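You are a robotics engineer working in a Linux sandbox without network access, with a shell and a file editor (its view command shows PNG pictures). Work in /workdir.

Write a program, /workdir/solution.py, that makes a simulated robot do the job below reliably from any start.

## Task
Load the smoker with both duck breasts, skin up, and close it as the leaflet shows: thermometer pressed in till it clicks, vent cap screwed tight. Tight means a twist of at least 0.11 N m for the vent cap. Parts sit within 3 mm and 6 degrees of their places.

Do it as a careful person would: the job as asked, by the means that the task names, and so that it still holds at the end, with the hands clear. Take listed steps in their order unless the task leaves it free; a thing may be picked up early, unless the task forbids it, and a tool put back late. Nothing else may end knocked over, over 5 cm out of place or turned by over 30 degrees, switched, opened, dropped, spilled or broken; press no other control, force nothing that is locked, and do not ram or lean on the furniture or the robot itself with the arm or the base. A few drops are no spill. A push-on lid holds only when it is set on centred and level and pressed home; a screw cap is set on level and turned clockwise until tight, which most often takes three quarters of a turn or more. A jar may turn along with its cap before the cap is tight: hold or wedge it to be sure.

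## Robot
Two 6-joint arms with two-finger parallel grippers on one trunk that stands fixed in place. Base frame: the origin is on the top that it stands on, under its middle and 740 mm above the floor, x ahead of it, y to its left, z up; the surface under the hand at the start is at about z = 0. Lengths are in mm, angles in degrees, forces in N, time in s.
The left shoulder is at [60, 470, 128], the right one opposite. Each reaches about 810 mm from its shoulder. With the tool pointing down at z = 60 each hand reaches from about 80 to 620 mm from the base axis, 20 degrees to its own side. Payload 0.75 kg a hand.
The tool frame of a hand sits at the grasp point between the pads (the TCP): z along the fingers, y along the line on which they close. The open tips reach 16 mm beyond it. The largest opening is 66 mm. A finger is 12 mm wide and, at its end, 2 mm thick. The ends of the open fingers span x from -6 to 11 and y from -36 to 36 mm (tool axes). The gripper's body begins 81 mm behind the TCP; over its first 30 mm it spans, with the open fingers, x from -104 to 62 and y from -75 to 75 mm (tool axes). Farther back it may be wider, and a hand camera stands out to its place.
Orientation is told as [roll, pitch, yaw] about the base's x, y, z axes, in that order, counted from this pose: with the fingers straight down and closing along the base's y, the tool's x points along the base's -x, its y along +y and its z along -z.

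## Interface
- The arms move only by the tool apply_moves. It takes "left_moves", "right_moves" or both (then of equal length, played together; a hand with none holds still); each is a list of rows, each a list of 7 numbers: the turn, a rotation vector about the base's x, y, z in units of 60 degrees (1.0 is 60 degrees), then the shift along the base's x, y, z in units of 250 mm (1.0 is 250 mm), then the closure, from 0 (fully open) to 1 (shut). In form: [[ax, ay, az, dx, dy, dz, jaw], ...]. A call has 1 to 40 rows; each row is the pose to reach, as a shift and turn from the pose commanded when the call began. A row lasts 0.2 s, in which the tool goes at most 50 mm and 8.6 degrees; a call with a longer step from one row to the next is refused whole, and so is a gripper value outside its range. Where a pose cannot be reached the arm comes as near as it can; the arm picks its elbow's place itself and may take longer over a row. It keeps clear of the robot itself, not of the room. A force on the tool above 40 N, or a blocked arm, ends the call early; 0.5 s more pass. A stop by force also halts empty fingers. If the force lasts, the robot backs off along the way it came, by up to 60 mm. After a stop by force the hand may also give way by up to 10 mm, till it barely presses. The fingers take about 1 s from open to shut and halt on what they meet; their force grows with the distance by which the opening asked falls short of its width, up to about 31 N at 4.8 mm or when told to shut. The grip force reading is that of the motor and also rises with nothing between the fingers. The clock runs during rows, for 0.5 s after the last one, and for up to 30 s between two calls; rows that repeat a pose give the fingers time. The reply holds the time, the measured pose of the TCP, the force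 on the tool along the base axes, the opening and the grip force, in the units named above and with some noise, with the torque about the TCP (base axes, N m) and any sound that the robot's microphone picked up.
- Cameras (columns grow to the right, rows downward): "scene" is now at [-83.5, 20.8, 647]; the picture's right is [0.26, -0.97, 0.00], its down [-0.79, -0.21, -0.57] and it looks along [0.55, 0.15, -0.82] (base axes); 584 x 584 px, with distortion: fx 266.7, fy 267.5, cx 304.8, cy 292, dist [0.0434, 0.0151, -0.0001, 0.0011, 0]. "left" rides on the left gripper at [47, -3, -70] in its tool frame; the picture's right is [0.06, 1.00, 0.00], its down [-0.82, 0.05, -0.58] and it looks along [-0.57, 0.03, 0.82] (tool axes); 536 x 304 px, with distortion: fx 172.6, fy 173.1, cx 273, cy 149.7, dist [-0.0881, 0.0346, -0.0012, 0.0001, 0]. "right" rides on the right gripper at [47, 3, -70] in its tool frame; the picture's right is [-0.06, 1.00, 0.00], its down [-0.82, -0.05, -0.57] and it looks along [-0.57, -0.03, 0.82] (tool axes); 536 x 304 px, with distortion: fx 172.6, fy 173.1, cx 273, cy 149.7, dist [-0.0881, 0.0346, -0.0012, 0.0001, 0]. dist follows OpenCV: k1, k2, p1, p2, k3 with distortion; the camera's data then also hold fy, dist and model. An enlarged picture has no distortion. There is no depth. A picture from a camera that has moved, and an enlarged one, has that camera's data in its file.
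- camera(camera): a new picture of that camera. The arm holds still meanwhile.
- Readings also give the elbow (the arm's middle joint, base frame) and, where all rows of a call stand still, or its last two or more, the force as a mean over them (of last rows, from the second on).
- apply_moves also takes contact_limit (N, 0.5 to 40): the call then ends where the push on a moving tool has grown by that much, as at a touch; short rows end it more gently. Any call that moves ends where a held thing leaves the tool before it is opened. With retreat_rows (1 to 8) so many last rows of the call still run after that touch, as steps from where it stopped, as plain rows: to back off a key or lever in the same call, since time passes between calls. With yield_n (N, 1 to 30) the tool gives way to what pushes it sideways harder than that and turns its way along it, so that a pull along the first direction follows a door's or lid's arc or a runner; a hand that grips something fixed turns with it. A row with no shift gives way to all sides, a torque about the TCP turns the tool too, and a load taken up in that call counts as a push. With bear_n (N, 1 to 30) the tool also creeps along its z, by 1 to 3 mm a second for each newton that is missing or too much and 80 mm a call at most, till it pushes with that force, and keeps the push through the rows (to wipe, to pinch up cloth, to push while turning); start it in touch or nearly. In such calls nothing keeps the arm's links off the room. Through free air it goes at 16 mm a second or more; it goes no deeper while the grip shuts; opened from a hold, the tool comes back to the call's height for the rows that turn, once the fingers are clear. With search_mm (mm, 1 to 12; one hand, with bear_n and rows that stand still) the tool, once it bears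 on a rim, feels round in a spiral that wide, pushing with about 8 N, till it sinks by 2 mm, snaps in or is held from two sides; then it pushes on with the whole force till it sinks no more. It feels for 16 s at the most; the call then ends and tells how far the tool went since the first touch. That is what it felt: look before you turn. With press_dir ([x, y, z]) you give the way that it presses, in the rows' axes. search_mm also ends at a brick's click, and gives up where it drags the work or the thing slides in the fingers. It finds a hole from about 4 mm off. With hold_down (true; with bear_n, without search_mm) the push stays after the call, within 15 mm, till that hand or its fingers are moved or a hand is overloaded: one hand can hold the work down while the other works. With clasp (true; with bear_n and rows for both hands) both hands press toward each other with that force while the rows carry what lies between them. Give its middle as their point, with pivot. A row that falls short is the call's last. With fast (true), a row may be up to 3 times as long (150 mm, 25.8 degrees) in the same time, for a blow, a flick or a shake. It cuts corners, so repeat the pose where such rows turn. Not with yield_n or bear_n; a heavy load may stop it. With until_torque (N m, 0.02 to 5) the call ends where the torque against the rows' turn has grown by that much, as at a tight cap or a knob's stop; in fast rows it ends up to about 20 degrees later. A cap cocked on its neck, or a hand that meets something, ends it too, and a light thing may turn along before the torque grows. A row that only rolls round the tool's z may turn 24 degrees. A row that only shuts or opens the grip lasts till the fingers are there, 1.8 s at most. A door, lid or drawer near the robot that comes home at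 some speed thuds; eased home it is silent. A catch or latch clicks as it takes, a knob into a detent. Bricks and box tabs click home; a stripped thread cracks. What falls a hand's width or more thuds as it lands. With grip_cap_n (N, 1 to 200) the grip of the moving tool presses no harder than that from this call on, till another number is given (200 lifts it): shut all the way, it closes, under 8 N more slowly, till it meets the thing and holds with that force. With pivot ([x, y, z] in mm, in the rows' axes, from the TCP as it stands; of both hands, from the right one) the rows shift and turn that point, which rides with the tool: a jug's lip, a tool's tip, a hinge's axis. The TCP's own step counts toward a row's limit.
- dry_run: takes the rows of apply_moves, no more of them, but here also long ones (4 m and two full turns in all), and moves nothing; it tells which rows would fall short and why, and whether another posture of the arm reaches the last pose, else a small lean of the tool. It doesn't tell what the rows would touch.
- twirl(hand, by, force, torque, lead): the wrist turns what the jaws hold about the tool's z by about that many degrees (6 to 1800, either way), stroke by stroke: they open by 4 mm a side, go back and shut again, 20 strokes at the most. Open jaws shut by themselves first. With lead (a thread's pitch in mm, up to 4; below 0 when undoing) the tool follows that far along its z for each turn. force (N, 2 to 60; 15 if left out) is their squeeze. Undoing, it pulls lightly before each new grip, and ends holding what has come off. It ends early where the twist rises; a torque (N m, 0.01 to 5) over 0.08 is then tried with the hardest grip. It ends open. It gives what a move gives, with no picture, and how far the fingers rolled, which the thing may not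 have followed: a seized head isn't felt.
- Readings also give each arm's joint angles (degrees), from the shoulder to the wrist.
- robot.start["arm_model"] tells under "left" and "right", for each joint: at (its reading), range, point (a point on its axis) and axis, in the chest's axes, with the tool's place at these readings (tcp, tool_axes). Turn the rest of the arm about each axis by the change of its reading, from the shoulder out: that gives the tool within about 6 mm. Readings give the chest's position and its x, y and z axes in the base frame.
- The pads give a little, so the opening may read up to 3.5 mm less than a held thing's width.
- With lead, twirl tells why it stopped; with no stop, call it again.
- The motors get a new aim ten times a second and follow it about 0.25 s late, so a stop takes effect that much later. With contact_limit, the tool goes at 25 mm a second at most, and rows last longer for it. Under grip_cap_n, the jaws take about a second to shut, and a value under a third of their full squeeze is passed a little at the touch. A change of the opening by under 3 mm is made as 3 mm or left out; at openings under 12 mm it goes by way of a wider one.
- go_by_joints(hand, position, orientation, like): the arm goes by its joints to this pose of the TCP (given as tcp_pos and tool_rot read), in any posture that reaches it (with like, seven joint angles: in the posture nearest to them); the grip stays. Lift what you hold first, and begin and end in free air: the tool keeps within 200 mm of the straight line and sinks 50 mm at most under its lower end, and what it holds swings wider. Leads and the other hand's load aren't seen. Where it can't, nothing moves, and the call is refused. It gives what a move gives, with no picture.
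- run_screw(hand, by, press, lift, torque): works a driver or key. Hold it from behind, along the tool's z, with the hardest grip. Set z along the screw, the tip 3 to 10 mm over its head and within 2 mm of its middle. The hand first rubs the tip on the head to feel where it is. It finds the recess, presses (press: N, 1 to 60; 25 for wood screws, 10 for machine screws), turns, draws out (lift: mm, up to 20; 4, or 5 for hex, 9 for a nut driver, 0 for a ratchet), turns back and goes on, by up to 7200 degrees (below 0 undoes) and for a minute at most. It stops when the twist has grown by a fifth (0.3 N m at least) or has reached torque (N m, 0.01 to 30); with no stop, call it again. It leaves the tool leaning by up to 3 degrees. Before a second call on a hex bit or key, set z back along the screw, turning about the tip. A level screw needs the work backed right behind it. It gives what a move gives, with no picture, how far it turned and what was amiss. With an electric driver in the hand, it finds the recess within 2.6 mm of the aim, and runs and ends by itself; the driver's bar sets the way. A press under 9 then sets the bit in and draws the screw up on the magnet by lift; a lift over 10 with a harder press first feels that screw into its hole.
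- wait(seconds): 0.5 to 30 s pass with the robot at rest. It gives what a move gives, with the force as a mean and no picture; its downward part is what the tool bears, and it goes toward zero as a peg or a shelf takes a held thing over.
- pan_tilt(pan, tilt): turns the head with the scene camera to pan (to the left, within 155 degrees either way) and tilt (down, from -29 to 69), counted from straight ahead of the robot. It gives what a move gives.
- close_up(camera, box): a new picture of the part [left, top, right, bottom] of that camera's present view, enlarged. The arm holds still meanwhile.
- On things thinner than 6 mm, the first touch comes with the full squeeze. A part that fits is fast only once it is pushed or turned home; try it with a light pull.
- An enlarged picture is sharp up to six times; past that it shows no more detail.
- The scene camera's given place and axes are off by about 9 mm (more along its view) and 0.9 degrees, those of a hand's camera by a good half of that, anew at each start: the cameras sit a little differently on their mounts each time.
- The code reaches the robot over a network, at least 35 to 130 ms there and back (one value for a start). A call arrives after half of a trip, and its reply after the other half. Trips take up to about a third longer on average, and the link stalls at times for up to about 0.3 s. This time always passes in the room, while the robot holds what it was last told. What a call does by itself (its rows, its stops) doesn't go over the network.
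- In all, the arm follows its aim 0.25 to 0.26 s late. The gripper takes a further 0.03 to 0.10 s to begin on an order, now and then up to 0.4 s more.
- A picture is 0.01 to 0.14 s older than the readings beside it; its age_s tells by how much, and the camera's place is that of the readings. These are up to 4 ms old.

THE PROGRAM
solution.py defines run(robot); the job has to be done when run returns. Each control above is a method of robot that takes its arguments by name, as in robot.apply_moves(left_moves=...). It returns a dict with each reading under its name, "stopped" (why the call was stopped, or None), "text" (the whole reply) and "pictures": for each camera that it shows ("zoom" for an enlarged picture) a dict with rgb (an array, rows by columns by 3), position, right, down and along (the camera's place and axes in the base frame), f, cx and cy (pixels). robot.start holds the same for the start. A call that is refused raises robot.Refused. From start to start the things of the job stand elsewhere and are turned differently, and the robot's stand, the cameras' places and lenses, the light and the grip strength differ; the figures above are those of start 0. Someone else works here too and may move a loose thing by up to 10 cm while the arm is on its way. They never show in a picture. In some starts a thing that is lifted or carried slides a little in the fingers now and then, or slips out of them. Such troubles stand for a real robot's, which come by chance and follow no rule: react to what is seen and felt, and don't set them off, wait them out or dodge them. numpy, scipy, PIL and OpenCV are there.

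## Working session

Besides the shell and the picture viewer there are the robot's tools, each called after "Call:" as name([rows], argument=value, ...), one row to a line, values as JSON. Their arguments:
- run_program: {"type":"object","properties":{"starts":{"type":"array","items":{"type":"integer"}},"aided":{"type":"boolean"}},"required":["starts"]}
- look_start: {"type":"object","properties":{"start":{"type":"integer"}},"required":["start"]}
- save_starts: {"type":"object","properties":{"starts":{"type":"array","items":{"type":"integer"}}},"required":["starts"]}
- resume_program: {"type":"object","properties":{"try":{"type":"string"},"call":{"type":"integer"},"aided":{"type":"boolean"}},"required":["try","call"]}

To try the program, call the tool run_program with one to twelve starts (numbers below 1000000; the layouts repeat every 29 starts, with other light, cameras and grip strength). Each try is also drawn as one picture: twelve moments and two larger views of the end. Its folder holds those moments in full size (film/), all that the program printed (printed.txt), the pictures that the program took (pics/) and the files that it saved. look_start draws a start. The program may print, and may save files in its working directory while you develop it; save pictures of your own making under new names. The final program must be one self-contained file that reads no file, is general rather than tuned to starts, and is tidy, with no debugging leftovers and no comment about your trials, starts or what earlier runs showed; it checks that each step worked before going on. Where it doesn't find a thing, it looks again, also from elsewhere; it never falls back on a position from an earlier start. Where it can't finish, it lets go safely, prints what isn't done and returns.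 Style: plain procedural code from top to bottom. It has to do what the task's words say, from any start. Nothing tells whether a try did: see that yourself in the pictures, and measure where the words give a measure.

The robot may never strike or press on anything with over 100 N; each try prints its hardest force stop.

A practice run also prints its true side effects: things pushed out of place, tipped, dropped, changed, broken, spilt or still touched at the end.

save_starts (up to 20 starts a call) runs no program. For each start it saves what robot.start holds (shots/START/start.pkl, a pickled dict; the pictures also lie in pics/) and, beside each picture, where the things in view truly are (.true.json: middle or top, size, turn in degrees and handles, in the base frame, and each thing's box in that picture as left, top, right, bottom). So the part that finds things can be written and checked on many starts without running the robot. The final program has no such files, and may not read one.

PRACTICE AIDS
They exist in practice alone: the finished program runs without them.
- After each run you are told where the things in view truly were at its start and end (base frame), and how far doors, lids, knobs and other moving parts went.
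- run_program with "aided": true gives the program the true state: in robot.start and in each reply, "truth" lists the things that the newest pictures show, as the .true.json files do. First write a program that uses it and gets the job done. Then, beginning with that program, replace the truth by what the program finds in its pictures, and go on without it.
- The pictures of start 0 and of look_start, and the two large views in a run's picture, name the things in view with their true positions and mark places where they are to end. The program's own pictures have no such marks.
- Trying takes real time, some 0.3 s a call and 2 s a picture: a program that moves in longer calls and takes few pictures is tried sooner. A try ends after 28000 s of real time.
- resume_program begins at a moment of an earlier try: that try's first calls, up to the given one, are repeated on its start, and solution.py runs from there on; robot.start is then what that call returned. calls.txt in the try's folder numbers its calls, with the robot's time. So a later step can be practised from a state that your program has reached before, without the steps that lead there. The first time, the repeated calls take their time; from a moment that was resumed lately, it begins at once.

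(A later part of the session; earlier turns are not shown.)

```bash
cd /workdir/dev; cat src/65_search.py src/70_act.py
```

```text
# ---------------------------------------------------------------- searching

SEARCH_ORDER = ('lid', 'tray', 'rack', 'duck1', 'duck2', 'cup', 'cap', 'puck', 'thermometer')
PAN_SLACK = [10, 10, 0.3, 0.15, 0.15, 3]
LEAST_WORTH = {'cup': 0.42, 'puck': 0.25, 'cap': 0.3, 'thermometer': 0.22}


def level_at(name, point):
    """The height at which a part would rest at a point."""
    carrier, _, z = SEATS[kind_of(name)]
    return BOARD / 2 if off_pan(point) > 0 else z if carrier == 'pan' else 98


def adopt(name, camera, worth, T):
    """Believe a match if it is good enough."""
    if worth < LEAST_WORTH.get(name, 0.4):
        return False
    if name == 'puck' and T[2, 2] < 0.5 * T[0, 2]:
        T = flipped(name, T)
    set_part(name, T, FALLEN_SLACK if name in state['fallen'] else slack(kind_of(name)) + [8, 8, 0, 0, 0, 0])
    look(camera, name)
    return True


def best_match(matches):
    return max(matches, key=lambda match: match[0])


def seat_match(name, pictures, camera):
    """The worth and the pose of the best match for a part in its seat."""
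    loose = name == 'thermometer'
    starts = [(0, where(SEATS[kind_of(name)][0]) @ seat @ shift(z=10 * loose)) for seat in seats(name)[:4]]
    worth, T = best_pose(name, pictures, camera, starts, np.array([2, 2, 2 + 5 * loose, 2, 2, 2]))
    return worth + 0.03, T


def fallen_matches(name, pictures, point):
    """Matches for a part that fell: round the point where it was lost, wherever the table has changed, and in the pan."""
    areas = [(point, 150)] + [(place, 40) for place in changed_places(pictures, state['before']) if name in ROUND]
    middle = where('pan')[:3, 3]
    matches = [hunt(name, pictures, 'scene', *area, state['before']) for area in areas]
    return matches + [detect(name, pictures, 'scene', [other for other in SMALL if other != 'cup'], level_at(name, middle), middle, 200)]


def find_pan(pictures, camera):
    """Find the pan, with all that is in it, in pictures from one place."""
    top = 'lid' if 'lid' in state['fitted'] else 'pan'
    former = where('pan') if 'pan' in state['poses'] else None
    near = () if former is None else (former[:3, 3], 280)
    worth, T = detect(top, pictures, camera, ['leaflet'], SEATS['lid'][2] * (top == 'lid'), *near)
    if worth < 0.3:
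        return False
    yaw = 0 if former is None else yaw_of(former)
    set_part('pan', shift(*T[:2, 3]) @ turn(z=yaw + (yaw_of(T) - yaw + 90) % 180 - 90), PAN_SLACK)
    if look(camera, 'pan')[0]:
        return True
    if former is None:
        del state['poses']['pan'], state['parent']['pan']
    else:
        set_part('pan', former, PAN_SLACK)
    return False


def locate_pan(pictures):
    """Make sure where the pan stands: from the head, or else from a hand high over the table."""
    if 'pan' in state['poses'] and look('scene', 'pan')[0] or find_pan(pictures, 'scene'):
        return True
    for y in (150, -50):
        hand = vantage('pan', np.array([340, y, 0]), 280)
        found = hand and find_pan([snap(hand)], hand)
        if hand:
            park(hand)
        if found:
            return True
    return False


def take_stock(suspect=None):
    """Look over the whole table for the pan, for the suspect part and for those that aren't where they were."""
    for hand in HANDS:
        park(hand)
    pictures = survey()
    if not locate_pan(pictures):
        return False
    if 'leaflet' not in state['fixtures']:
        map_table(pictures)
    loose = [name for name in SEARCH_ORDER if name not in state['fitted'] and not holder(name)]
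    lost = [name for name in loose if name == suspect or name not in state['poses'] or look('scene', name)[0] is False]
    last = {name: (where(name), centre(name)) for name in lost if name in state['poses']}
    for name in last:
        del state['poses'][name], state['parent'][name]
    for name in lost:
        matches = [detect(name, pictures, 'scene', [*state['poses'], 'leaflet'])]
        if name == suspect and name in last:
            matches += [best_pose(name, pictures, 'scene', [(0, last[name][0])], slack(kind_of(name))), seat_match(name, pictures, 'scene')]
            if name in state['fallen'] or best_match(matches)[0] < 0.58:
                state['fallen'].add(name)
                matches += fallen_matches(name, pictures, last[name][1])
        if not adopt(name, 'scene', *best_match(matches)) and name in last:
            set_part(name, last[name][0], slack(kind_of(name)))
    if 'holder' not in state['fixtures'] and 'thermometer' in state['poses']:
        worth, T = detect('holder', pictures, 'scene', [*state['poses'], 'leaflet'], BOARD)
        state['fixtures']['holder'] = SOLIDS['holder'], shift(*(T if worth > 0.5 else where('thermometer'))[:2, 3], BOARD)
    return True


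def vantage(name, point, height):
    """Take the best placed hand to where its camera sees a point at a slant. Gives that hand."""
    marks, options = point + BALL * [20, 20, 4], []
    screens = [(SOLIDS[kind_of(other)], inv(where(other))) for other in state['poses'] if other != name]
    for hand, azimuth, lean in itertools.product(HANDS, range(0, 360, 20), (0, -15, 15, -30, 30)):
        T = shift(*point) @ turn(z=azimuth) @ turn(y=lean) @ DOWN @ shift(0.63 * height, 0, -height)
        cost = strain(hand, T) + norm(point - SHOULDER[hand]) / 150 + (lean / 15) ** 2
        if cost < np.inf and not load_of(hand):
            eye = (T @ state['mount'][hand])[:3, 3]
            unseen = sum(hidden(solids, carry(view, eye), carry(view, marks)).mean() for solids, view in screens)
            options.append((cost + 20 * unseen, hand, T))
    for _, hand, T in sorted(options, key=lambda option: option[0]):
        if clearance(hand, gripper_cloud(66), [T]) > 15:
            make_room(hand)
            arrived = travel(hand, T)
            set_jaw(hand, 66)
            return hand if arrived else None
    return None


def inspect(name, point, height=90):
    """Look for a part round a point with a hand's camera, and learn how it lies."""
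    kind, hand = kind_of(name), vantage(name, point, height)
    if hand is None:
        return False
    if name in state['fallen'] and name in state['poses'] and kind not in ROUND and look(hand, name)[0]:
        return True
    for margin in (1.2 * height, 30):
        pictures, radius = [snap_around(hand, point[None], size_of(kind) + margin)], size_of(kind) + margin + 10
        matches = [detect(name, pictures, hand, ['duck1', 'duck2'] * (kind == 'duck'), level_at(name, point), point, radius)]
        if name in state['fallen'] and kind in ROUND:
            matches.append(hunt(name, pictures, hand, point, min(margin, 70)))
        worth, T = best_match(matches)
        if T is None:
            return False
        point = carry(T, middle_of(kind))
    return adopt(name, hand, worth, T)


def locate(name):
    """Make sure where a loose part lies, and if it is lost look for it all round the pan."""
    if name in state['poses']:
        plain = kind_of(name) not in ROUND and name not in state['fallen'] and state['setbacks'] < 2
        if plain and look('scene', name)[0] or inspect(name, centre(name), 90 if kind_of(name) in ROUND else 150):
            return True
        del state['poses'][name], state['parent'][name]
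    pan = where('pan')[:3, 3]
    for x, y in ((100, 190), (100, -190), (0, 0), (-150, 200), (-150, -200), (0, 420), (0, -420)):
        point = pan + [x, y, 10]
        if inspect(name, point + [0, 0, level_at(name, point)], 170):
            return kind_of(name) not in ROUND or inspect(name, centre(name))
    return False


def calibrate_arm(hand):
    """Learn an arm's errors from views of the pan."""
    middle = where('pan')[:3, 3]
    bearing = np.degrees(np.arctan2(*(middle - SHOULDER[hand])[1::-1]))
    for swing, height in ((0, 200), (60 * np.sign(bearing), 170)):
        if not (travel(hand, shift(*middle[:2], height) @ turn(z=bearing - swing) @ shift(x=-30) @ DOWN) and look(hand, 'pan')[0]):
            return False
    return True


# ---------------------------------------------------------------- taking and putting

# Per kind: the heights over its seat of the last pause and of the release.
LOWERING = {'cup': (9, -0.5), 'puck': (14, -0.5), 'tray': (5, 1), 'rack': (5, 1), 'duck': (7, 2),
            'lid': (11, -0.5), 'cap': (12, -0.5), 'thermometer': (36, 20)}
# Per kind: how far it may seem to be off its seat, sideways, upward and by angle.
LIMITS = {'cup': (3.5, 3, 5), 'puck': (4, 5, 7), 'tray': (2.1, 2.8, 4), 'rack': (2.3, 2.8, 4), 'duck': (2.35, 4, 4),
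          'lid': (3, 2.2, 3), 'cap': (2.5, 3, 5), 'thermometer': (2.5, 23.5, 10)}
UNGUIDED = ('tray', 'rack', 'duck')


def calibrate_fingers(hand):
    """Find the hand camera's place from the fingers' edges."""
    views = []
    for width in (26, 66):
        edges = finger_edges(set_jaw(hand, width))
        views += [(snap(hand, box), edges) for box in (None, (170, 90, 375, 207))]
    state['mount'][hand] = inv(read_pose(state['reply'], hand)) @ camera_pose(views[-1][0])
    return measure_fingers(hand, views)


def holds(name):
    hand = holder(name)
    if hand is None or state['drive'][hand]['emptied']:
        return False
    width = grip_of(name, state['poses'][name])[0]
    return max(width - 6, 1.2) < state['reply'][hand + '_width'] < width + 3


def close_in(name, hand, grasp):
    """Bring the open fingers round a part under the hand's camera. Fails if the part isn't there any more."""
    make_room(hand)
    if not travel(hand, where(name) @ grasp @ shift(z=-70)):
        return False
    set_jaw(hand, grip_of(name, grasp)[2])
    if not (look(hand, name)[0] or holder(name) and look('scene', name)[0]):
        return False
    for _ in range(3):
        goal = where(name) @ grasp @ shift(z=-32)
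        align(hand, goal, 1.5, 1.5)
        loosen(name, [1, 1, 0.3, 0.3, 0.3, 1])
        if apart(where(hand), goal)[0] > 8 or look(hand, name)[0] is False:
            return False
        miss = apart(where(hand), where(name) @ grasp @ shift(z=-32))[0]
        if miss < 2.5:
            break
    if miss > 5 or not glide(hand, where(name) @ grasp, step=12, free=False):
        return False
    look(hand, name)
    goal = where(name) @ grasp
    if apart(where(hand), goal)[0] > 1.5:
        align(hand, shift(z=where(hand)[2, 3] - goal[2, 3]) @ goal, 1.2, 2.5)
    return apart(where(hand), goal)[0] < 6


def back_off(hand, length):
    glide(hand, within_reach(hand, where(hand) @ shift(z=-length)), step=14)


def take(name, hand, grasp):
    """Grip a part and lift it, or take it over from the other hand."""
    giver, lift, near = holder(name), hover_height(name, where(name)), close_in(name, hand, grasp)
    width, squeeze, opening, _ = grip_of(name, grasp)
    if not near or not max(width - 6, 1.2) < set_jaw(hand, 0, grip_cap_n=squeeze) < width + 3:
        state['failures'].append((hand, where(name) @ grasp))
        set_jaw(hand, opening, grip_cap_n=200)
        back_off(hand, 50)
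        return False
    state['drive'][hand]['emptied'] = False
    state['fallen'].discard(name)
    set_part(name, where(name), [1.2, 1.2, 1.0, 2, 2.5, 2], hand)
    expect_load(hand, WEIGHTS[kind_of(name)])
    if giver:
        set_jaw(giver, state['reply'][giver + '_width'] + 24, grip_cap_n=200)
        back_off(giver, 60)
        park(giver)
    else:
        rise(hand, lift)
    if holds(name):
        look(hand, name)
    return holds(name)


def nudge(name):
    """Push a part that can't be gripped where it lies away from the pan's wall, with the shut fingertips."""
    body, middle, cloud, options = carry(where(name), EDGES[kind_of(name)][::3, :3]), centre(name), gripper_cloud(0), []
    stroke, wall = 55 if off_pan(middle) > 0 else 25, pan_wall(shift(*middle))
    for azimuth in range(0, 360, 20):
        push = stroke * turn(z=azimuth)[:3, 0]
        room = clearance(None, np.c_[body, 0 * body[:, 0]], [shift(*share * push + [0, 0, 4]) for share in (0, 0.5, 1)], [name], [wall])
        merit = abs(off_pan(middle + push)) / 4 + 8 * state['bare'][cells_of(body + push)].mean()
        behind = middle + push / stroke * (((body - middle) @ push).min() / stroke - 7)
        for hand, lean, spin in itertools.product(HANDS, (0, 15, 30), range(0, 360, 90)):
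            T = shift(*behind) @ turn(z=azimuth) @ turn(y=lean) @ turn(z=spin) @ DOWN @ shift(-3, 0, -13)
            path = [T @ shift(z=-60), T, shift(*push) @ T, shift(*push) @ T @ shift(z=-60)]
            if room.min() > min(room[0], 1) - 1:
                options.append((max(strain(hand, pose) for pose in path) + (lean / 20) ** 2 + blame(hand, T) - merit, hand, path, push))
    for cost, hand, path, push in sorted(options, key=lambda option: option[0]):
        if cost < np.inf and clearance(hand, cloud, path, [name], [wall]).min() > 0:
            state['failures'].append((hand, path[1]))
            make_room(hand)
            if travel(hand, path[0]) and look(hand, name)[0] is not False:
                set_jaw(hand, 0)
                if glide(hand, path[1], step=12) and glide(hand, path[2], step=6, free=False):
                    set_part(name, shift(*push) @ where(name), FALLEN_SLACK)
                state['fallen'].add(name)
                back_off(hand, 60)
            return


def offset(name, target):
    """How far a part is from its target: sideways, upward and by angle."""
    T = inv(target) @ where(name)
    return norm(T[:2, 3]), T[2, 3], tilt_of(T) if kind_of(name) in ROUND else apart(target, where(name))[1]


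def misfit(name):
    """The offset of a part from its nearest seat, or the larger one from its place on the part beneath."""
    offsets = []
    for share in (0, 1):
        targets = [where(SEATS[kind_of(name)][0]) @ seat for seat in seats(name, share)]
        offsets.append(offset(name, min(targets, key=lambda target: sum(apart(target, where(name))))))
    return np.max(offsets, 0)


def rise(hand, height):
    glide(hand, within_reach(hand, shift(z=height) @ where(hand)), step=14)


def let_go(name, carrier=None):
    hand, opening = holder(name), grip_of(name, state['poses'][name])[3]
    set_part(name, where(name), [2, 2, 2, 2, 2, 1.5], carrier)
    set_jaw(hand, opening, grip_cap_n=200)
    rise(hand, max(hover_height(name, where(name)), 40))


def set_down(name, T):
    """Lay a held part on the table."""
    hand = holder(name)
    for lift in (35, 10, LOWERING[kind_of(name)][1] if kind_of(name) in UNGUIDED else 0):
        goal = shift(z=lift) @ T @ inv(state['poses'][name])
        if not ((travel(hand, goal) if lift > 20 else glide(hand, goal, step=8, free=lift > 5)) and holds(name)):
            return False
        if lift > 5:
            loosen(name, [0.6, 0.1, 0.6, 0.2, 1.2, 0.4])
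            look(hand, name)
            look('scene', name)
    let_go(name)
    set_part(name, shift(*where(name)[:2, 3], T[2, 3]) @ shift(*-T[:3, 3]) @ T, slack(kind_of(name)))
    return True


def hand_over(name, T):
    """Offer a held part at a pose in the air, and take it there with the other hand."""
    giver = holder(name)
    make_room(giver)
    if not (travel(giver, T @ inv(state['poses'][name])) and holds(name)):
        return False
    look(giver, name)
    look('scene', name)
    leg = plan(name, taker=HANDS[giver == 'left'])
    return leg is not None and take(name, *leg[:2])


def watch(name, carrier):
    """Look at a held part and at its carrier. Tells whether both are about where they were expected."""
    loosen(name, [0.6, 0.1, 0.6, 0.2, 1.2, 0.4])
    answers = list(zip(look(holder(name), carrier, name), look('scene', carrier, name)))
    return all(any(pair) for pair in answers)


def steer(name, carrier, seat, lift, near):
    """Bring a held part to this height over its seat, which is given in the carrier's frame."""
    hand = holder(name)
    for _ in range(5):
        goal = shift(z=lift) @ where(carrier) @ seat @ inv(state['poses'][name])
        align(hand, goal, near * 0.7, 1.5 if kind_of(name) in ROUND else 0.8, state['poses'][name][:3, 3])
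        if not (holds(name) and watch(name, carrier)):
            return False
        side, up, angle = offset(name, where(carrier) @ seat)
        if side < near and abs(up - lift) < 2 * near and angle < 2:
            break
    return side < 2 * near


def put(name, seat):
    """Lower a held part on to its seat."""
    hand, carrier, (pause, release) = holder(name), SEATS[kind_of(name)][0], LOWERING[kind_of(name)]

    def goal(lift):
        return shift(z=lift) @ where(carrier) @ seat @ inv(state['poses'][name])

    hover = hover_height(name, where(carrier) @ seat)
    make_room(hand)
    if not (travel(hand, goal(hover)) and holds(name) and watch(name, carrier) and steer(name, carrier, seat, hover, 1.6)):
        return False
    for _ in range(4):
        if not (glide(hand, goal(pause), step=12) and steer(name, carrier, seat, pause, 0.9)):
            return False
        if kind_of(name) in UNGUIDED:
            return steer(name, carrier, seat, release, 0.9)
        for sway in (0, 1.5, 2.5):
            bottom = goal(release - sway)
            round_about = [shift(sway * np.cos(a), sway * np.sin(a)) @ bottom for a in np.arange(14) * np.pi / 6 if sway]
            move(hand, straight(where(hand), bottom) + round_about + [bottom] * bool(sway), step=6, free=False)
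            if not (holds(name) and watch(name, carrier)):
                return False
            side, up, _ = offset(name, where(carrier) @ seat)
            if (np.array([side, up]) < LIMITS[name][:2]).all():
                return True
            if side > 3.5:
                break
    return False


def in_place(name, excess=0.0):
    """Look at a part from the head, and tell whether it is within its limits; None if it is out of sight."""
    kind = kind_of(name)
    carrier, _, z = SEATS[kind]
    seen = look('scene', carrier, name)[1]
    if kind in UNGUIDED and abs(misfit(name)[1]) < 4.5 and tilt_of(where(name)) < 6:
        assume_level(name, carrier, z)
        loosen(name, [1.5, 1.5, 0, 0, 0, 1])
        look('scene', carrier, name)
    within = (misfit(name) < np.array(LIMITS[kind]) + excess).all() and misfit(name)[1] > -6
    return seen if within else False


def seated(name, hand):
    """Look at a part that was put in, first with this hand's camera, and tell whether it sits in its place."""
    set_jaw(hand, 66)
    near = look(hand, SEATS[kind_of(name)][0], name)[1]
    park(hand)
    far = in_place(name)
    return bool(far or near and (misfit(name) < LIMITS[kind_of(name)]).all())
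```

```bash
cd /workdir/dev; cat src/80_close.py src/90_run.py; cat harness.py exp12.py exp13.py; cat t24.py rs.py
```

```text
# ---------------------------------------------------------------- pressing and screwing

def press_thermometer():
    """Push the dial straight down with the shut fingertips till it clicks."""
    name, options = 'thermometer', []

    def pose(way, tip):
        return shift(*carry(where(name), np.array([0, 0, 49.7]))) @ way @ shift(*-tip)

    for hand, azimuth, lean in itertools.product(HANDS, range(0, 360, 15), [*range(-46, -5, 4), *range(6, 47, 4)]):
        way = turn(z=azimuth) @ turn(y=lean) @ DOWN
        tip = min(FINGER[:2], key=lambda corner: carry(way, corner)[2])
        T = pose(way, tip)
        cost = max(strain(hand, shift(z=z) @ T) for z in (-15, 40)) + (lean / 12) ** 2 + (joints(hand, T)[3] / 8) ** 2
        options.append((cost, hand, way, tip))
    cost, hand, way, tip = min(options, key=lambda option: option[0])
    if cost == np.inf:
        return False
    make_room(hand)
    travel(hand, shift(z=40) @ pose(way, tip))
    set_jaw(hand, 66)
    if not look(hand, 'lid', name)[1]:
        return False
    set_jaw(hand, 0, grip_cap_n=200)
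    align(hand, shift(z=5) @ pose(way, tip), 1.0, 2.0, tip)
    glide(hand, shift(z=-2) @ pose(way, tip), step=5, free=False)
    state['heard'].clear()
    touch = carry(where(hand), tip)
    outward = unit((touch - SHOULDER[hand]) * [1, 1, 0])
    for force, sway in itertools.product(range(9, 46, 3), (0, 0.12, -0.12)):
        q = state['q'][hand]
        pushed = send(hand, [q + lag(hand, q, np.zeros(6)) + give(hand, q, force * (sway * outward - [0, 0, 1]), tip)], step=8)
        if not pushed or state['heard'] or norm((carry(where(hand), tip) - touch)[:2]) > 8:
            break
    if state['heard'] and pushed:
        q = state['q'][hand]
        send(hand, [q + lag(hand, q, np.zeros(6)) + give(hand, q, [0, 0, -force], tip)], step=8)
    sunk = touch[2] - carry(where(hand), tip)[2]
    rise(hand, 45)
    set_jaw(hand, 66)
    clicked = bool({'click', 'snap'} & set(state['heard']))
    set_part(name, where('lid') @ seats(name)[0] if clicked else where(name) @ shift(z=-sunk / 2), [1, 1, 4, 2, 2, 1], 'lid')
    seen = look(hand, 'lid', name)[1]
    return clicked and seen is not False and misfit(name)[1] < 4


def twist_felt(hand):
    return -np.array(state['reply'][hand + '_moment']) @ where(hand)[:3, 2]


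def screw_stroke(hand):
    """Turn the held cap clockwise as far as the wrist goes. Tells whether it came tight; None if it went wrong."""
    drive, firm = state['drive'][hand], 0
    while state['q'][hand][5] < 148:
        turned = send(hand, [drive['command'] + [0, 0, 0, 0, 0, 3 if firm else 8]])
        if not turned or state['reply'][hand + '_width'] < GRIPS['cap'][1] - 5:
            return None
        firm = firm + 1 if twist_felt(hand) > 0.15 else 0
        if firm >= 2 and twist_felt(hand) > 0.3 or firm >= 7:
            return True
    return False


def tighten_cap():
    """Turn the cap clockwise, stroke by stroke, till it is tight."""
    name = 'cap'
    set_part(name, shift(*where(name)[:3, 3]), [1, 1, 1, 0.5, 0.5, 0], 'lid')
    options = [(strain(hand, where(name) @ way, reserve=0) + abs(joints(hand, where(name) @ way)[5] + 145) / 10, hand, way)
               for hand in HANDS for way in (grasp_pose(name, azimuth, 0) for azimuth in range(0, 360, 5))]
    cost, hand, way = min(options, key=lambda option: option[0])
    if cost == np.inf:
        return False
    tight = False if close_in(name, hand, way) else None
    for _ in range(10):
        if tight is not False:
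            break
        set_jaw(hand, 0, grip_cap_n=200)
        tight = screw_stroke(hand)
        set_jaw(hand, 50, grip_cap_n=200)
        if tight is False:
            send(hand, [state['drive'][hand]['command'] + [0, 0, 0, 0, 0, -145 - state['q'][hand][5]]])
            loosen(name, [0.5, 0.5, 1, 0.3, 0.3, 0])
            if not (look(hand, name)[0] and align(hand, where(name) @ way, 1.2, 2.0)):
                tight = None
    rise(hand, 45)
    set_jaw(hand, 66)
    loosen(name, [1, 1, 1.5, 1, 1, 0])
    seen = look(hand, 'lid', name)[1]
    side, up, angle = misfit(name)
    return bool(tight) and seen is not False and side < 3 and up < 0 and angle < 5


# ---------------------------------------------------------------- the job

FINISH = {'thermometer': press_thermometer, 'cap': tighten_cap}
NEIGHBOURS = {'rack': ('tray',), 'duck1': ('rack',), 'duck2': ('rack', 'duck1')}
RESTING_ON = {'tray': ('rack',), 'rack': ('duck2', 'duck1')}


def advance(name, aside=False):
    """Bring a part one leg nearer to its seat, or lay it aside. Tells whether that went as planned."""
    carrier, _, z = SEATS[kind_of(name)]
    if not holder(name):
        if not locate(name):
            return False
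        leg = plan(name, aside)
        if leg is None and state['setbacks'] > 1:
            nudge(name)
        if not (leg and take(name, *leg[:2])):
            return False
    leg = plan(name, aside) or plan(name, True)
    if leg is None:
        return False
    hand, grasp, goal, T = leg
    if not {'seat': put, 'table': set_down, 'hand': hand_over}[goal](name, T):
        if holds(name):
            state['failures'].append((hand, (where(carrier) @ T if goal == 'seat' else T) @ grasp))
        return False
    if goal != 'seat':
        return True
    let_go(name, carrier)
    T = inv(where(carrier)) @ where(name)
    loose = name == 'thermometer'
    set_part(name, where(carrier) @ shift(*T[:2, 3], z + 14 * loose) @ turn(z=yaw_of(T)), [2, 2, 2 + 2 * loose, 2, 2, 1.5], carrier)
    if seated(name, hand):
        state['fitted'].add(name)
    return name in state['fitted']


def recover(name):
    """After a leg that failed: get clear, and see where everything is now. Tells whether the pan was found."""
    hand = holder(name)
    state['setbacks'] += 1
    if holds(name):
        rise(hand, hover_height(name, where(name)))
    if holds(name) and travel(hand, shift(260, 0.88 * SHOULDER[hand][1], 200) @ shift(*-where(hand)[:3, 3]) @ where(hand)):
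        anchor(hand, links(hand, state['q'][hand])[2])
        loosen(name, [3, 0.3, 3, 1, 6, 2])
        look(hand, name)
    if hand and not holds(name):
        let_go(name)
        state['fallen'].add(name)
        T = where(name)
        set_part(name, shift(*T[:2, 3], level_at(name, T[:3, 3])) @ turn(z=yaw_of(T)), FALLEN_SLACK)
    return take_stock(name) or take_stock(name)


def install(name):
    for hand in HANDS:
        park(hand)
    state.update(before=survey(), failures=[], setbacks=0)
    for _ in range(14):
        if name not in state['fitted']:
            if advance(name):
                continue
        elif name not in FINISH or FINISH[name]():
            return True
        elif take_stock() and in_place(name, 2) is not False:
            continue
        state['fitted'].discard(name)
        if not recover(name):
            return False
        if name in state['poses'] and not holder(name) and misfit(name)[0] < 8 and in_place(name, min(0.2 * state['setbacks'] - 0.2, 0.6)):
            set_part(name, where(name), [1, 1, 1, 1, 1, 1], SEATS[kind_of(name)][0])
            state['fitted'].add(name)
    return False


def lay_aside(name):
    state['fitted'].discard(name)
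    for _ in range(4):
        if advance(name, aside=True):
            return True
        recover(name)
    return False


def mend_contents(last):
    """If the last part shifted one next to it, take that one back, and take out what lies on it. Gives the parts to put in again."""
    for name in (name for name in NEIGHBOURS.get(last, ()) if name in state['fitted']):
        loosen(name, [1.5, 1.5, 0, 0, 0, 1])
        if in_place(name, 0.7) is False:
            removed = [other for other in RESTING_ON.get(name, ()) if other in state['fitted'] and lay_aside(other)]
            state['fitted'].discard(name)
            return [name, *reversed(removed)]
    return []


def prepare():
    """Get to know the cameras, the arms and the table."""
    for hand in HANDS:
        anchor(hand, WAITING[hand])
    if not (all(calibrate_fingers(hand) or calibrate_fingers(hand) for hand in HANDS) and (take_stock() or take_stock())):
        return False
    for hand in HANDS:
        make_room(hand)
        if not (calibrate_arm(hand) or take_stock() and calibrate_arm(hand)):
            return False
    return True


def clear_hands():
    """Lay down whatever is still held, and take both hands away."""
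    for hand in HANDS:
        for name in load_of(hand):
            if not lay_aside(name) and holder(name):
                let_go(name)
        park(hand)


def run(robot):
    begin(robot)
    todo = list(PARTS[1:])
    try:
        for _ in range(20 if prepare() else 0):
            if not (todo and install(todo[0])):
                break
            todo = mend_contents(todo[0]) + todo[1:]
    except robot.Refused as refusal:
        print('A call was refused:', refusal)
    clear_hands()
    print('Not done: ' + ', '.join(todo) if todo else 'The smoker is loaded and closed.')
from off import *
LOG=open('log.txt','w'); N=[0]; VIEWS=[]
os.makedirs('ov',exist_ok=True)
def pr(*a): print(f"[{state['reply'].get('t',0):.0f}]",*a,file=LOG,flush=True)
def f1(v): return ' '.join(f'{x:.1f}' for x in np.ravel(v))
def wrap(name,after):
    g=getattr(P,name)
    def w(*a,**k):
        r=g(*a,**k); after(r,*a,**k); return r
    setattr(P,name,w); globals()[name]=w
_fit=P.fit; LAST={}
def fitw(views,T,root,*a,**k):
    r=_fit(views,T,root,*a,**k); LAST.update(T0=T,T=T@twist(root@r[0]),sup=r[2],m=norm(r[0]),d=root@r[0]); return r
P.fit=fitw
_snap=P.snap
def snapw(cam,box=None):
    p=_snap(cam,box); N[0]+=1; p['no']=N[0]; return p
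P.snap=snapw
def m_after(r,p,cam,name,*a,**k):
    q=LAST['sup'].mean() if len(LAST['sup']) else 0; sc=screens_for(name,cam+' camera')
    if 'no' not in p: return
    pr(f"  see#{p['no']} {cam[0]} {name} {'ok' if r else 'FAIL' if r is False else 'none'} q{q:.2f} n{len(LAST['sup'])} m{LAST['m']:.1f} d {f1(LAST['d'])}")
    p['ov']=overlay(p,kind_of(name),LAST['T'],sc,im=p.get('ov'),col=(0,0,255) if 'ov' not in p else (0,255,0))
    im=p['ov'].copy(); cv2.putText(im,f"#{p['no']} {name} {q:.2f} t{state['reply'].get('t',0):.0f}",(4,16),0,.5,(0,255,255),1); cv2.imwrite(f"ov/{p['no']:03d}.jpg",im)
    VIEWS.append(dict(no=p['no'],name=name,cam=cam,T=LAST['T'],T0=LAST['T0'],q=q,ok=bool(r),sc=sc,f=p['f'],cx=p['cx'],cy=p['cy'],mask=np.packbits(p['mask']<1e4),held=holder(name),W=where(name)))
wrap('measure',m_after)
DRV=[]
def r_after(r,reply):
    if 'drive' in state: DRV.append({h:(state['drive'][h].get('command',state['q'][h]).copy(),state['q'][h].copy(),reply[h+'_wrist_force'],reply[h+'_moment'],reply['t']) for h in HANDS})
    if reply.get('stopped'): pr('  STOP',reply['stopped'])
    t=reply.get('text','')
    for l in t.split('\n'):
        if any(w in l.lower() for w in('heard','short','felt')): pr('  TEXT',l[:200])
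wrap('note_reply',r_after)
_sj=P.set_jaw
def set_jaw(h,w,**k):
    T=where(h); r=_sj(h,w,**k); pr(f"  jaw {h[0]} {w:.0f} -> {r} F{state['reply'][h+'_gripper_force']} moved {f1((where(h)-T)[:3,3])}"); return r
P.set_jaw=set_jaw
wrap('offset',lambda r,n,T: pr('  off',n,f1(r),'xy',f1((inv(where('pan'))@where(n))[:2,3]),'F',(state['reply'][holder(n)+'_wrist_force'][2],round(state['errors'][SLOT[holder(n)][16]],2)) if holder(n) else ''))
for n in('take','put','calibrate_fingers','calibrate_arm','close_in','set_down','hand_over','seated','inspect','locate','take_stock','locate_pan','press_thermometer','tighten_cap','screw_stroke','recover','install','in_place','lay_aside'):
    wrap(n,lambda r,*a,n=n,**k: pr(n.upper(),*[x for x in a if isinstance(x,str)],r,f'cpu {time.process_time():.0f}'))
P.FINISH.update(thermometer=P.press_thermometer,cap=P.tighten_cap)
wrap('travel',lambda r,h,T: r or pr('TRAVEL',h,False))
wrap('plan',lambda r,n,*a,**k: pr('PLAN',n,*((r[0],r[2],f'lean {tilt_of(r[1]@DOWN):.0f}',f1(r[3][:3,3]),f'{yaw_of(r[3]):.0f}','span %.0f'%norm(wrist_of(r[0],where(n)@r[1]))) if r else ['none'])))
def d_after(r,n,pics,cam,*a):
    pr('  detect',n,cam,f"#{pics[0].get('no')} {r[0]:.2f}",*([f1(r[1][:3,3]),f'yaw {yaw_of(r[1]):.0f} tilt {tilt_of(r[1]):.0f}'] if r[1] is not None else []))
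wrap('detect',d_after)
TRACE=[0]
def s_after(r,h,*a,**k):
    if TRACE[0]:
        R=state['reply']; pr('    R',f1(where(h)[:3,3]),'F',R[h+'_wrist_force'],'Mz %.3f'%P.twist_felt(h),'q5 %.0f'%state['q'][h][5],'w',R[h+'_width'],R[h+'_gripper_force'])
wrap('send',s_after)
def traced(n):
    g=getattr(P,n)
    def w(*a):
        TRACE[0]=1; r=g(*a); TRACE[0]=0; return r
    setattr(P,n,w); return w
traced('screw_stroke'); P.FINISH['thermometer']=traced('press_thermometer')
def dump(): pickle.dump(VIEWS,open('views.pkl','wb')); pickle.dump(DRV,open('drv.pkl','wb'))
def report(robot,only=None,far=125):
    r=robot.close_up(camera='scene',box=[0,0,584,584]); N[0]+=1
    if not r.get('truth'): return
    tr=truths(r['truth']); json.dump(r['truth'],open(f'truth_{N[0]}.json','w'))
    if 'pan' not in tr: return
    pan=truepose(tr['pan'])
    for n,t in tr.items():
        d=inv(pan)@truepose(t); d=d if abs(yaw_of(inv(pan)@where('pan')))<90 else turn(z=180)@d
        if n!='pan' and norm(d[:2,3])<far and (only is None or kind_of(only)==kind_of(n)): pr('TRUE',n,f1(d[:3,3]),f"yaw {yaw_of(d):.0f} tilt {t['tilt']}",*(['centre',f1(t['centre'])] if far>200 else []),'| believed',*([f1((inv(where('pan'))@where(only or n))[:3,3]),f'tilt {tilt_of(where(only or n)):.0f}'] if (only or n) in state['poses'] else []))
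wrap('hunt',lambda r,n,pics,cam,*a: pr('  hunt',n,cam,f"#{pics[0].get('no')} {r[0]:.2f}",*([f1(r[1][:3,3]),f'yaw {yaw_of(r[1]):.0f} tilt {tilt_of(r[1]):.0f}'] if r[1] is not None else [])))
wrap('mend_contents',lambda r,*a: r and pr('MEND',r,False))

def keep_state(tag,**more): pickle.dump(more|{k:v for k,v in state.items() if k not in('robot','lens','before','reply')}|{'reply':{k:v for k,v in state['reply'].items() if k!='pictures'}},open(f"state_{tag}.pkl",'wb'))
wrap('plan',lambda r,n,*a,**k: r or keep_state(f"{n}_{state['reply'].get('t',0):.0f}"))

_hunt=P.hunt
def huntw(n,pics,cam,point,radius,former=None):
    keep_state(f"hunt_{n}_{cam}_{pics[0].get('no')}",args=(n,[p.get('no') for p in pics],cam,point,radius,former and [p.get('no') for p in former]))
    return _hunt(n,pics,cam,point,radius,former)
P.hunt=huntw
from harness import *
import harness,traceback
def run(robot):
    if type(robot).__name__!='Mock':
        wrap('seated',lambda r,*a: report(robot,a[0])); wrap('recover',lambda r,*a: report(robot,a[0],1e4))
    try: P.run(robot); report(robot)
    except Exception: pr(traceback.format_exc())
    pr('END',sorted(state['fitted']),f'cpu {time.process_time():.0f}'); dump()
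# dev only: opens the jaws on purpose in mid carry to practise the recovery
from harness import *
import harness,traceback
START=int(os.getcwd().split('start')[-1]); rng=np.random.default_rng(START)
SETS=[dict(cup=2,puck=2,tray=1),dict(tray=0,rack=1,duck1=2,duck2=2),dict(lid=1,thermometer=2,cap=2)]
DROPS=dict(SETS[START%3]); ARM=[None]
if os.path.exists('/workdir/dev/sets.json'): DROPS=json.load(open('/workdir/dev/sets.json')).get(str(START),DROPS)
_travel,_send=P.travel,P.send
def travel(h,T):
    L=load_of(h); ARM[0]=L[0] if L and DROPS.get(L[0],0)>0 and apart(where(h),T)[0]>60 else None
    r=_travel(h,T); ARM[0]=None; return r
def send(h,aims,step=40.0,**k):
    n=ARM[0]
    if not n or len(aims)<4: return _send(h,aims,step,**k)
    ARM[0]=None; DROPS[n]-=1; d=state['drive'][h]
    near=[i for i,q in enumerate(aims) if off_pan(links(h,q)[2][:3,3])<25]
    i=int(rng.choice(near[:4])) if near and rng.random()<.5 else int(rng.integers(len(aims))); i=min(i,len(aims)-1)
    R=state['robot']; real=R.apply_moves
    class Prox:
        def __getattr__(s,a): return getattr(R,a)
        def apply_moves(s,**kw):
            rows=kw[h+'_moves']
            for r in rows[-2:]: r[6]=0.0
            rows.append(list(rows[-1])); return real(**kw)
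    if i>3 and not _send(h,aims[:i-3],step): return False
    state['robot']=Prox(); _send(h,aims[max(i-3,0):i+1],step); state['robot']=R
    pr('  STOP FORCED left the tool',n,f1(where(h)[:3,3]))
    _send(h,[d['command']]*2); d['emptied']=True
    return False
P.travel,P.send=travel,send
_install,_recover=P.install,P.recover
def install(n):
    if n not in DROPS: return True
    if not _install(n): P.clear_hands()
    return True
def recover(n):
    r=_recover(n); report(state['robot'],n,1e4); return r and state['setbacks']<7
P.install,P.recover=install,recover
def run(robot):
    if type(robot).__name__!='Mock': wrap('seated',lambda r,*a: report(robot,a[0]))
    try: P.run(robot); report(robot)
    except Exception: pr(traceback.format_exc())
    pr('END',sorted(state['fitted']),f'cpu {time.process_time():.0f}'); dump()
from rs import *
def show(n):
    t=time.time(); r=plan(n)
    print(n,'at tilt %.0f'%tilt_of(where(n)),r and (r[0],r[2],'lean %.0f tool tilt %.0f'%(tilt_of(r[1]@DOWN),tilt_of(where(n)@r[1]@DOWN)),r[1][:3,3],r[3][:3,3],'part tilt %.0f tool tilt %.0f'%(tilt_of(r[3]),tilt_of(r[3]@r[1]@DOWN))),'%.0fs'%(time.time()-t),flush=True); return r
if __name__=='__main__':
    restore('027_start291','puck_228'); show('puck'); set_part('puck',flipped('puck',where('puck')),[1]*6); show('puck')
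    restore('027_start292','duck1_322'); show('duck1')
    restore('027_start301','duck1_403'); show('duck1'); set_part('duck1',flipped('duck',where('duck1')),[1]*6); r=show('duck1')
    h,g,_,T=r; note_joints(h,joints(h,T@g)); state['reply'][h+'_width']=52; set_part('duck1',T,[1]*6,h); r=plan('duck1',taker=HANDS[h=='left']); print(r and (r[0],r[2],r[1][:3,3],tilt_of(r[1]@DOWN)))
    restore('027_start293','hunt_cap_scene'); c=np.array([238,145,16]); set_part('cap',shift(*c)@turn(z=-100)@turn(y=90)@shift(z=-8),[1]*6); show('cap')
    restore('027_start300','hunt_puck_scene_180'); set_part('puck',shift(263,28,28)@turn(z=80)@turn(y=90)@shift(z=-9.5),[1]*6); show('puck')
    P.make_room=lambda h:None; P.travel=lambda h,T: print('nudge',h,(inv(where('pan'))@T@shift(z=60))[:3,3],'tool z',(inv(where('pan'))@T)[:3,2],np.round((inv(where('pan'))@state['failures'][-1][1])[:3,0],2))
    restore('027_start292','duck1_322'); t=time.time(); nudge('duck1'); nudge('duck1'); print(time.time()-t)
    restore('027_start300','hunt_puck_scene_180'); set_part('puck',where('pan')@shift(75,55,4),[1]*6); show('puck'); nudge('puck')
# restore a pickled state of a run
from off import *
def restore(run,tag):
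    f=sorted(glob.glob(f'/workdir/runs/{run}/state_{tag}*.pkl'))[0]; S=pickle.load(open(f,'rb')); fake(run); args=S.pop('args',None); state.update(S); return args
def picture(run,no,F={}):
    if run not in F: F[run]=sorted(glob.glob(f'/workdir/runs/{run}/pics/*_zoom.png'),key=lambda f:int(f.split('/')[-1].split('_')[0]))
    f=F[run][no-1]; p=json.load(open(f[:-3]+'json')); p['rgb']=cv2.imread(f)[:,:,::-1].copy(); p['no']=no; return p
def why(name,inverted=False,top=12):
    src=where(name); wide,narrow=(gripper_cloud(w) for w in grip_of(name,np.eye(4)@DOWN)[2:]); out=[]
    for h in HANDS:
        for g,e in grasps(kind_of(name),inverted):
            T=src@g; s=max(strain(h,p) for p in (T,shift(z=hover_height(name,src))@T,T@shift(z=-45)))
            if s==np.inf or tilt_of(T@DOWN)>75: continue
            c=clearance(h,wide,[T@shift(z=-z) for z in (0,20,45)]+[shift(z=30)@T],[name],[(BULK[kind_of(name)],src)])
            out.append((c.min(),h,tilt_of(T@DOWN),tilt_of(g@DOWN),s,c,T[:3,3]))
    for o in sorted(out,key=lambda o:-o[0])[:top]: print(o[1],'tool tilt %.0f lean %.0f strain %.1f'%o[2:5],o[5],o[6])
def why2(name,inverted=False,top=8):
    src=where(name); wide=gripper_cloud(grip_of(name,DOWN)[2]); out=[]
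    for h in HANDS:
        for g,e in grasps(kind_of(name),inverted,True):
            T=src@g; s=max(strain(h,p) for p in (T,shift(z=hover_height(name,src))@T,T@shift(z=-45)))
            if s==np.inf: continue
            poses=[T@shift(z=-z) for z in (0,20,45)]+[shift(z=30)@T]; ex=[(BULK[kind_of(name)],src),pan_wall(T)]
            out.append((clearance(h,wide,poses,[name],ex).min(),h,T,g,poses,ex))
    for c,h,T,g,poses,ex in sorted(out,key=lambda o:-o[0])[:top]:
        per=np.array([clearance(h,p[None],poses,[name],ex) for p in wide]); i,j=np.unravel_index(per.argmin(),per.shape)
        print(h,'c %.1f tool tilt %.0f'%(c,tilt_of(T@DOWN)),g[:3,3],'worst',wide[i],j,'pan frame',carry(inv(where('pan'))@poses[j],wide[i,:3]))
```

```bash
cd /workdir/dev; cat build.sh; cat off.py | head -60; cat t25.py; cat ed.py; time python t24.py
```

```text
#!/bin/bash
cd /workdir/dev; cat src/*.py > prog.py
# offline helpers
import os; os.environ['OMP_NUM_THREADS']=os.environ['OPENBLAS_NUM_THREADS']='1'
import sys,pickle,time,types,glob,json
import numpy as np, cv2
import prog as P
from prog import *
from mont import mont,lab,load,load2,pic
np.set_printoptions(precision=1,suppress=True,linewidth=200)
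NAMES={'smoker pan':'pan','steel cup':'cup','oak chip puck':'puck','drip tray':'tray','wire rack':'rack','duck breast':'duck','smoker lid':'lid','dial thermometer':'thermometer','vent cap':'cap'}
def truepose(t,az=None):
    R=turn(z=t['yaw'])
    if t['tilt']>170: R=R@turn(x=180)
    return shift(*t['centre'])@R@shift(z=-t['size'][2]/2)
def truths(tr):
    out={}
    for t in tr:
        n=NAMES.get(t['name'])
        if n=='duck': n='duck2' if 'duck1' in out else 'duck1'
        if n: out[n]=t
    return out
def overlay(p,kind,T,screens=(),im=None,col=(0,0,255),sc=1,g=.7,edges=None):
    if im is None: im=cv2.resize((255*(p['rgb'][:,:,::-1]/255.)**g).astype(np.uint8),None,fx=sc,fy=sc,interpolation=cv2.INTER_CUBIC)
    _,px,_=samples(p,P.EDGES[kind] if edges is None else edges,P.SOLIDS.get(kind,()),screens,T)
    for u in px: cv2.circle(im,tuple(np.round(((u+.5)*sc-.5)*8).astype(int)),8,col,-1,cv2.LINE_AA,3)
    return im
def fake(run):
    s=int(run.split('start')[1]); 
    st=pickle.load(open(f'/workdir/shots/{s%29}/start.pkl','rb'))
    for c in('scene','left','right'):
        j=json.load(open(f'/workdir/runs/{run}/pics/000_{c}.json')); st['pictures'][c].update({k:j[k] for k in('f','cx','cy') if k in j})
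    begin(types.SimpleNamespace(start=st)); return st
def enter(p):
    state['reply']=p['r']
    for h in HANDS: note_joints(h,joints(h,read_pose(p['r'],h)))
    if p['cam']=='scene': state['head']=camera_pose(p)
    else: note_joints(p['cam'],joints(p['cam'],camera_pose(p)@inv(state['mount'][p['cam']])))
def plot(panels,out='a',W=1200,H=170,grid=0.5):
    ims=[]
    for series in panels:
        im=np.full((H,W,3),255,np.uint8); al=np.concatenate([np.ravel(s) for s in series]); lo,hi=np.nanmin(al),np.nanmax(al); lo-=.05*(hi-lo)+1e-6; hi+=.05*(hi-lo)
        Y=lambda v:int(H-(v-lo)/(hi-lo)*H)
        for g in np.arange(np.ceil(lo/grid)*grid,hi,grid): cv2.line(im,(0,Y(g)),(W,Y(g)),(220,220,220)); cv2.putText(im,f'{g:.1f}',(0,Y(g)),0,.35,(0,0,0))
        for s,c in zip(series,[(0,0,0),(0,0,255),(255,0,0),(0,160,0),(200,0,200),(0,150,200)]):
            pts=np.array([(30+(W-40)*i//max(len(s)-1,1),Y(v)) for i,v in enumerate(s)]); cv2.polylines(im,[pts],False,c,1,cv2.LINE_AA)
            for q in pts: cv2.circle(im,tuple(q),2,c,-1)
        im[-1]=0; ims.append(im)
    cv2.imwrite(f'/workdir/view/{out}.png',np.vstack(ims))
from rs import *
restore('027_start292','duck1_322'); print((inv(where('pan'))@where('duck1'))[:3]); why2('duck1')
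restore('027_start301','duck1_403'); set_part('duck1',flipped('duck',where('duck1')),[1]*6); print((inv(where('pan'))@where('duck1'))[:3]); why2('duck1',True)
def sub(f,a,b,n=1):
    p='/workdir/dev/src/'+f; s=open(p).read()
    assert s.count(a)>=1 and (n==0 or s.count(a)==n),(f,a[:60],s.count(a)); open(p,'w').write(s.replace(a,b))
def func(f,name,new):
    import re
    p='/workdir/dev/src/'+f; s=open(p).read(); m=re.search(r'^def %s\(.*?(?=^\S|\Z)'%name,s,re.S|re.M); assert m,name
    open(p,'w').write(s[:m.start()]+(new.strip('\n')+'\n\n\n' if new else '')+s[m.end():])
puck at tilt 89 ('left', 'table', 'lean 72 tool tilt 17', array([-8.6,  2.3, 23.9]), array([110. ,  60. ,  10.6]), 'part tilt 27 tool tilt 45') 4s
puck at tilt 91 ('left', 'table', 'lean 64 tool tilt 32', array([ 8.5,  4.9, 20.4]), array([110. ,  60. ,   7.6]), 'part tilt 19 tool tilt 45') 7s
duck1 at tilt 9 None 29s
duck1 at tilt 7 ('right', 'seat', 'lean 11 tool tilt 11', array([-1.4,  0.6, 24.5]), array([50.1, -0.7, 62. ]), 'part tilt 0 tool tilt 11') 1s
duck1 at tilt 173 ('right', 'hand', 'lean 169 tool tilt 11', array([  1.3, -17.4,  -1.4]), array([300.,   0., 310.]), 'part tilt 95 tool tilt 93') 3s
None
cap at tilt 90 None 36s
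puck at tilt 90 None 20s
0.8380990028381348
puck at tilt 0 None 30s
real	2m32.703s
user	2m32.473s
sys	0m0.112s
```

```bash
cd /workdir/dev; cat t_det.py; sed -i "s/'in_place','lay_aside'):/'in_place','lay_aside','nudge'):/" harness.py; (time python mock.py exp12 0 5 2>&1 | tail -8)
```

```text
from sur import *
ORDER=['pan','lid','tray','rack','duck1','duck2','cup','cap','puck','thermometer','holder']
ims=[]
for r in [RUNS[int(i)] for i in sys.argv[1:]] or RUNS:
    pics,TR=tiles(r); tr=truths(TR); t0=time.time(); out=f"{int(r.split('start')[1])%29:2d}"
    for n in ORDER:
        if n=='lid': find_leaflet(pics); out+=f" leaf{state['fixtures']['leaflet'][1][:2,3]-([t['centre'][:2] for t in TR if 'leaf' in t['name']]+[0])[0]}"
        k=kind_of(n); R=detect(n,pics,'scene',0 if k=='pan' else 4.5)
        if k=='holder': out+=f' hold {R[0][2]:.2f} {R[0][3]:.2f}'; continue
        ts=[t for m,t in tr.items() if kind_of(m)==k]
        def near(T): 
            t=min(ts,key=lambda t:norm(carry(T,np.array([0,0,t['size'][2]/2]))-t['centre'])); return norm(carry(T,np.array([0,0,t['size'][2]/2]))-t['centre']),t
        good=[bool(ts) and near(x[1])[0]<42 for x in R]; other=max([x[0] for x,g in zip(R,good) if not g] or [0])
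        T=R[0][1]; out+=f" {n[:4]}{'' if good[0] else '!!!'} {R[0][2]:.2f}+{R[0][3]:.2f}"+(f"/{other:.2f}" if other else '')
        if not good[0] or '(' in out[-1:]:
          for x in R[:3]:
            V=inv(where('scene camera')); c=carry(V@x[1],np.array([0,0,20.])); p=min(pics,key=lambda p:abs(project(p,c)-292).max()); u=project(p,c); w=300 if k in('lid','pan','tray','rack') else 100
            ims.append(cv2.resize(cv2.getRectSubPix(overlay(p,k,V@x[1],g=1),(w,w),tuple(map(float,u))),(300,300))); cv2.putText(ims[-1],f'{out[:2]} {k} {x[2]:.2f} {x[3]:.2f}',(2,14),0,.5,(0,255,255),1)
        if good[0]:
            t=near(T)[1]; dy=(yaw_of(T)-t['yaw']+180)%360-180
            if abs(tilt_of(T)-t['tilt'])>8: out+=f"(tilt {tilt_of(T):.0f} vs {t['tilt']})"
            if k=='lid' and abs(dy)>5: out+=f'(yaw {dy:.0f})'
            set_part(n,T,slack(k))
    print(out,f'{time.time()-t0:.0f}s',flush=True)
if ims: mont(ims,6,'a')
The smoker is loaded and closed.
== 0 393s 549c cpu 14 cup:l0 puc:l0 tra:l0 rac:l0 duc:l8 duc:r0 >140,0 duc:l0 lid:r0 >230,-30 lid:l0 the:l48 cap:l0
The smoker is loaded and closed.
== 5 400s 510c cpu 13 cup:l0 >140,60 cup:r0 puc:l24 tra:l0 >110,120 tra:r16 rac:l26 duc:r0 duc:r0 lid:r0 the:r24 cap:r0
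real	0m27.838s
user	0m27.621s
sys	0m0.208s
```

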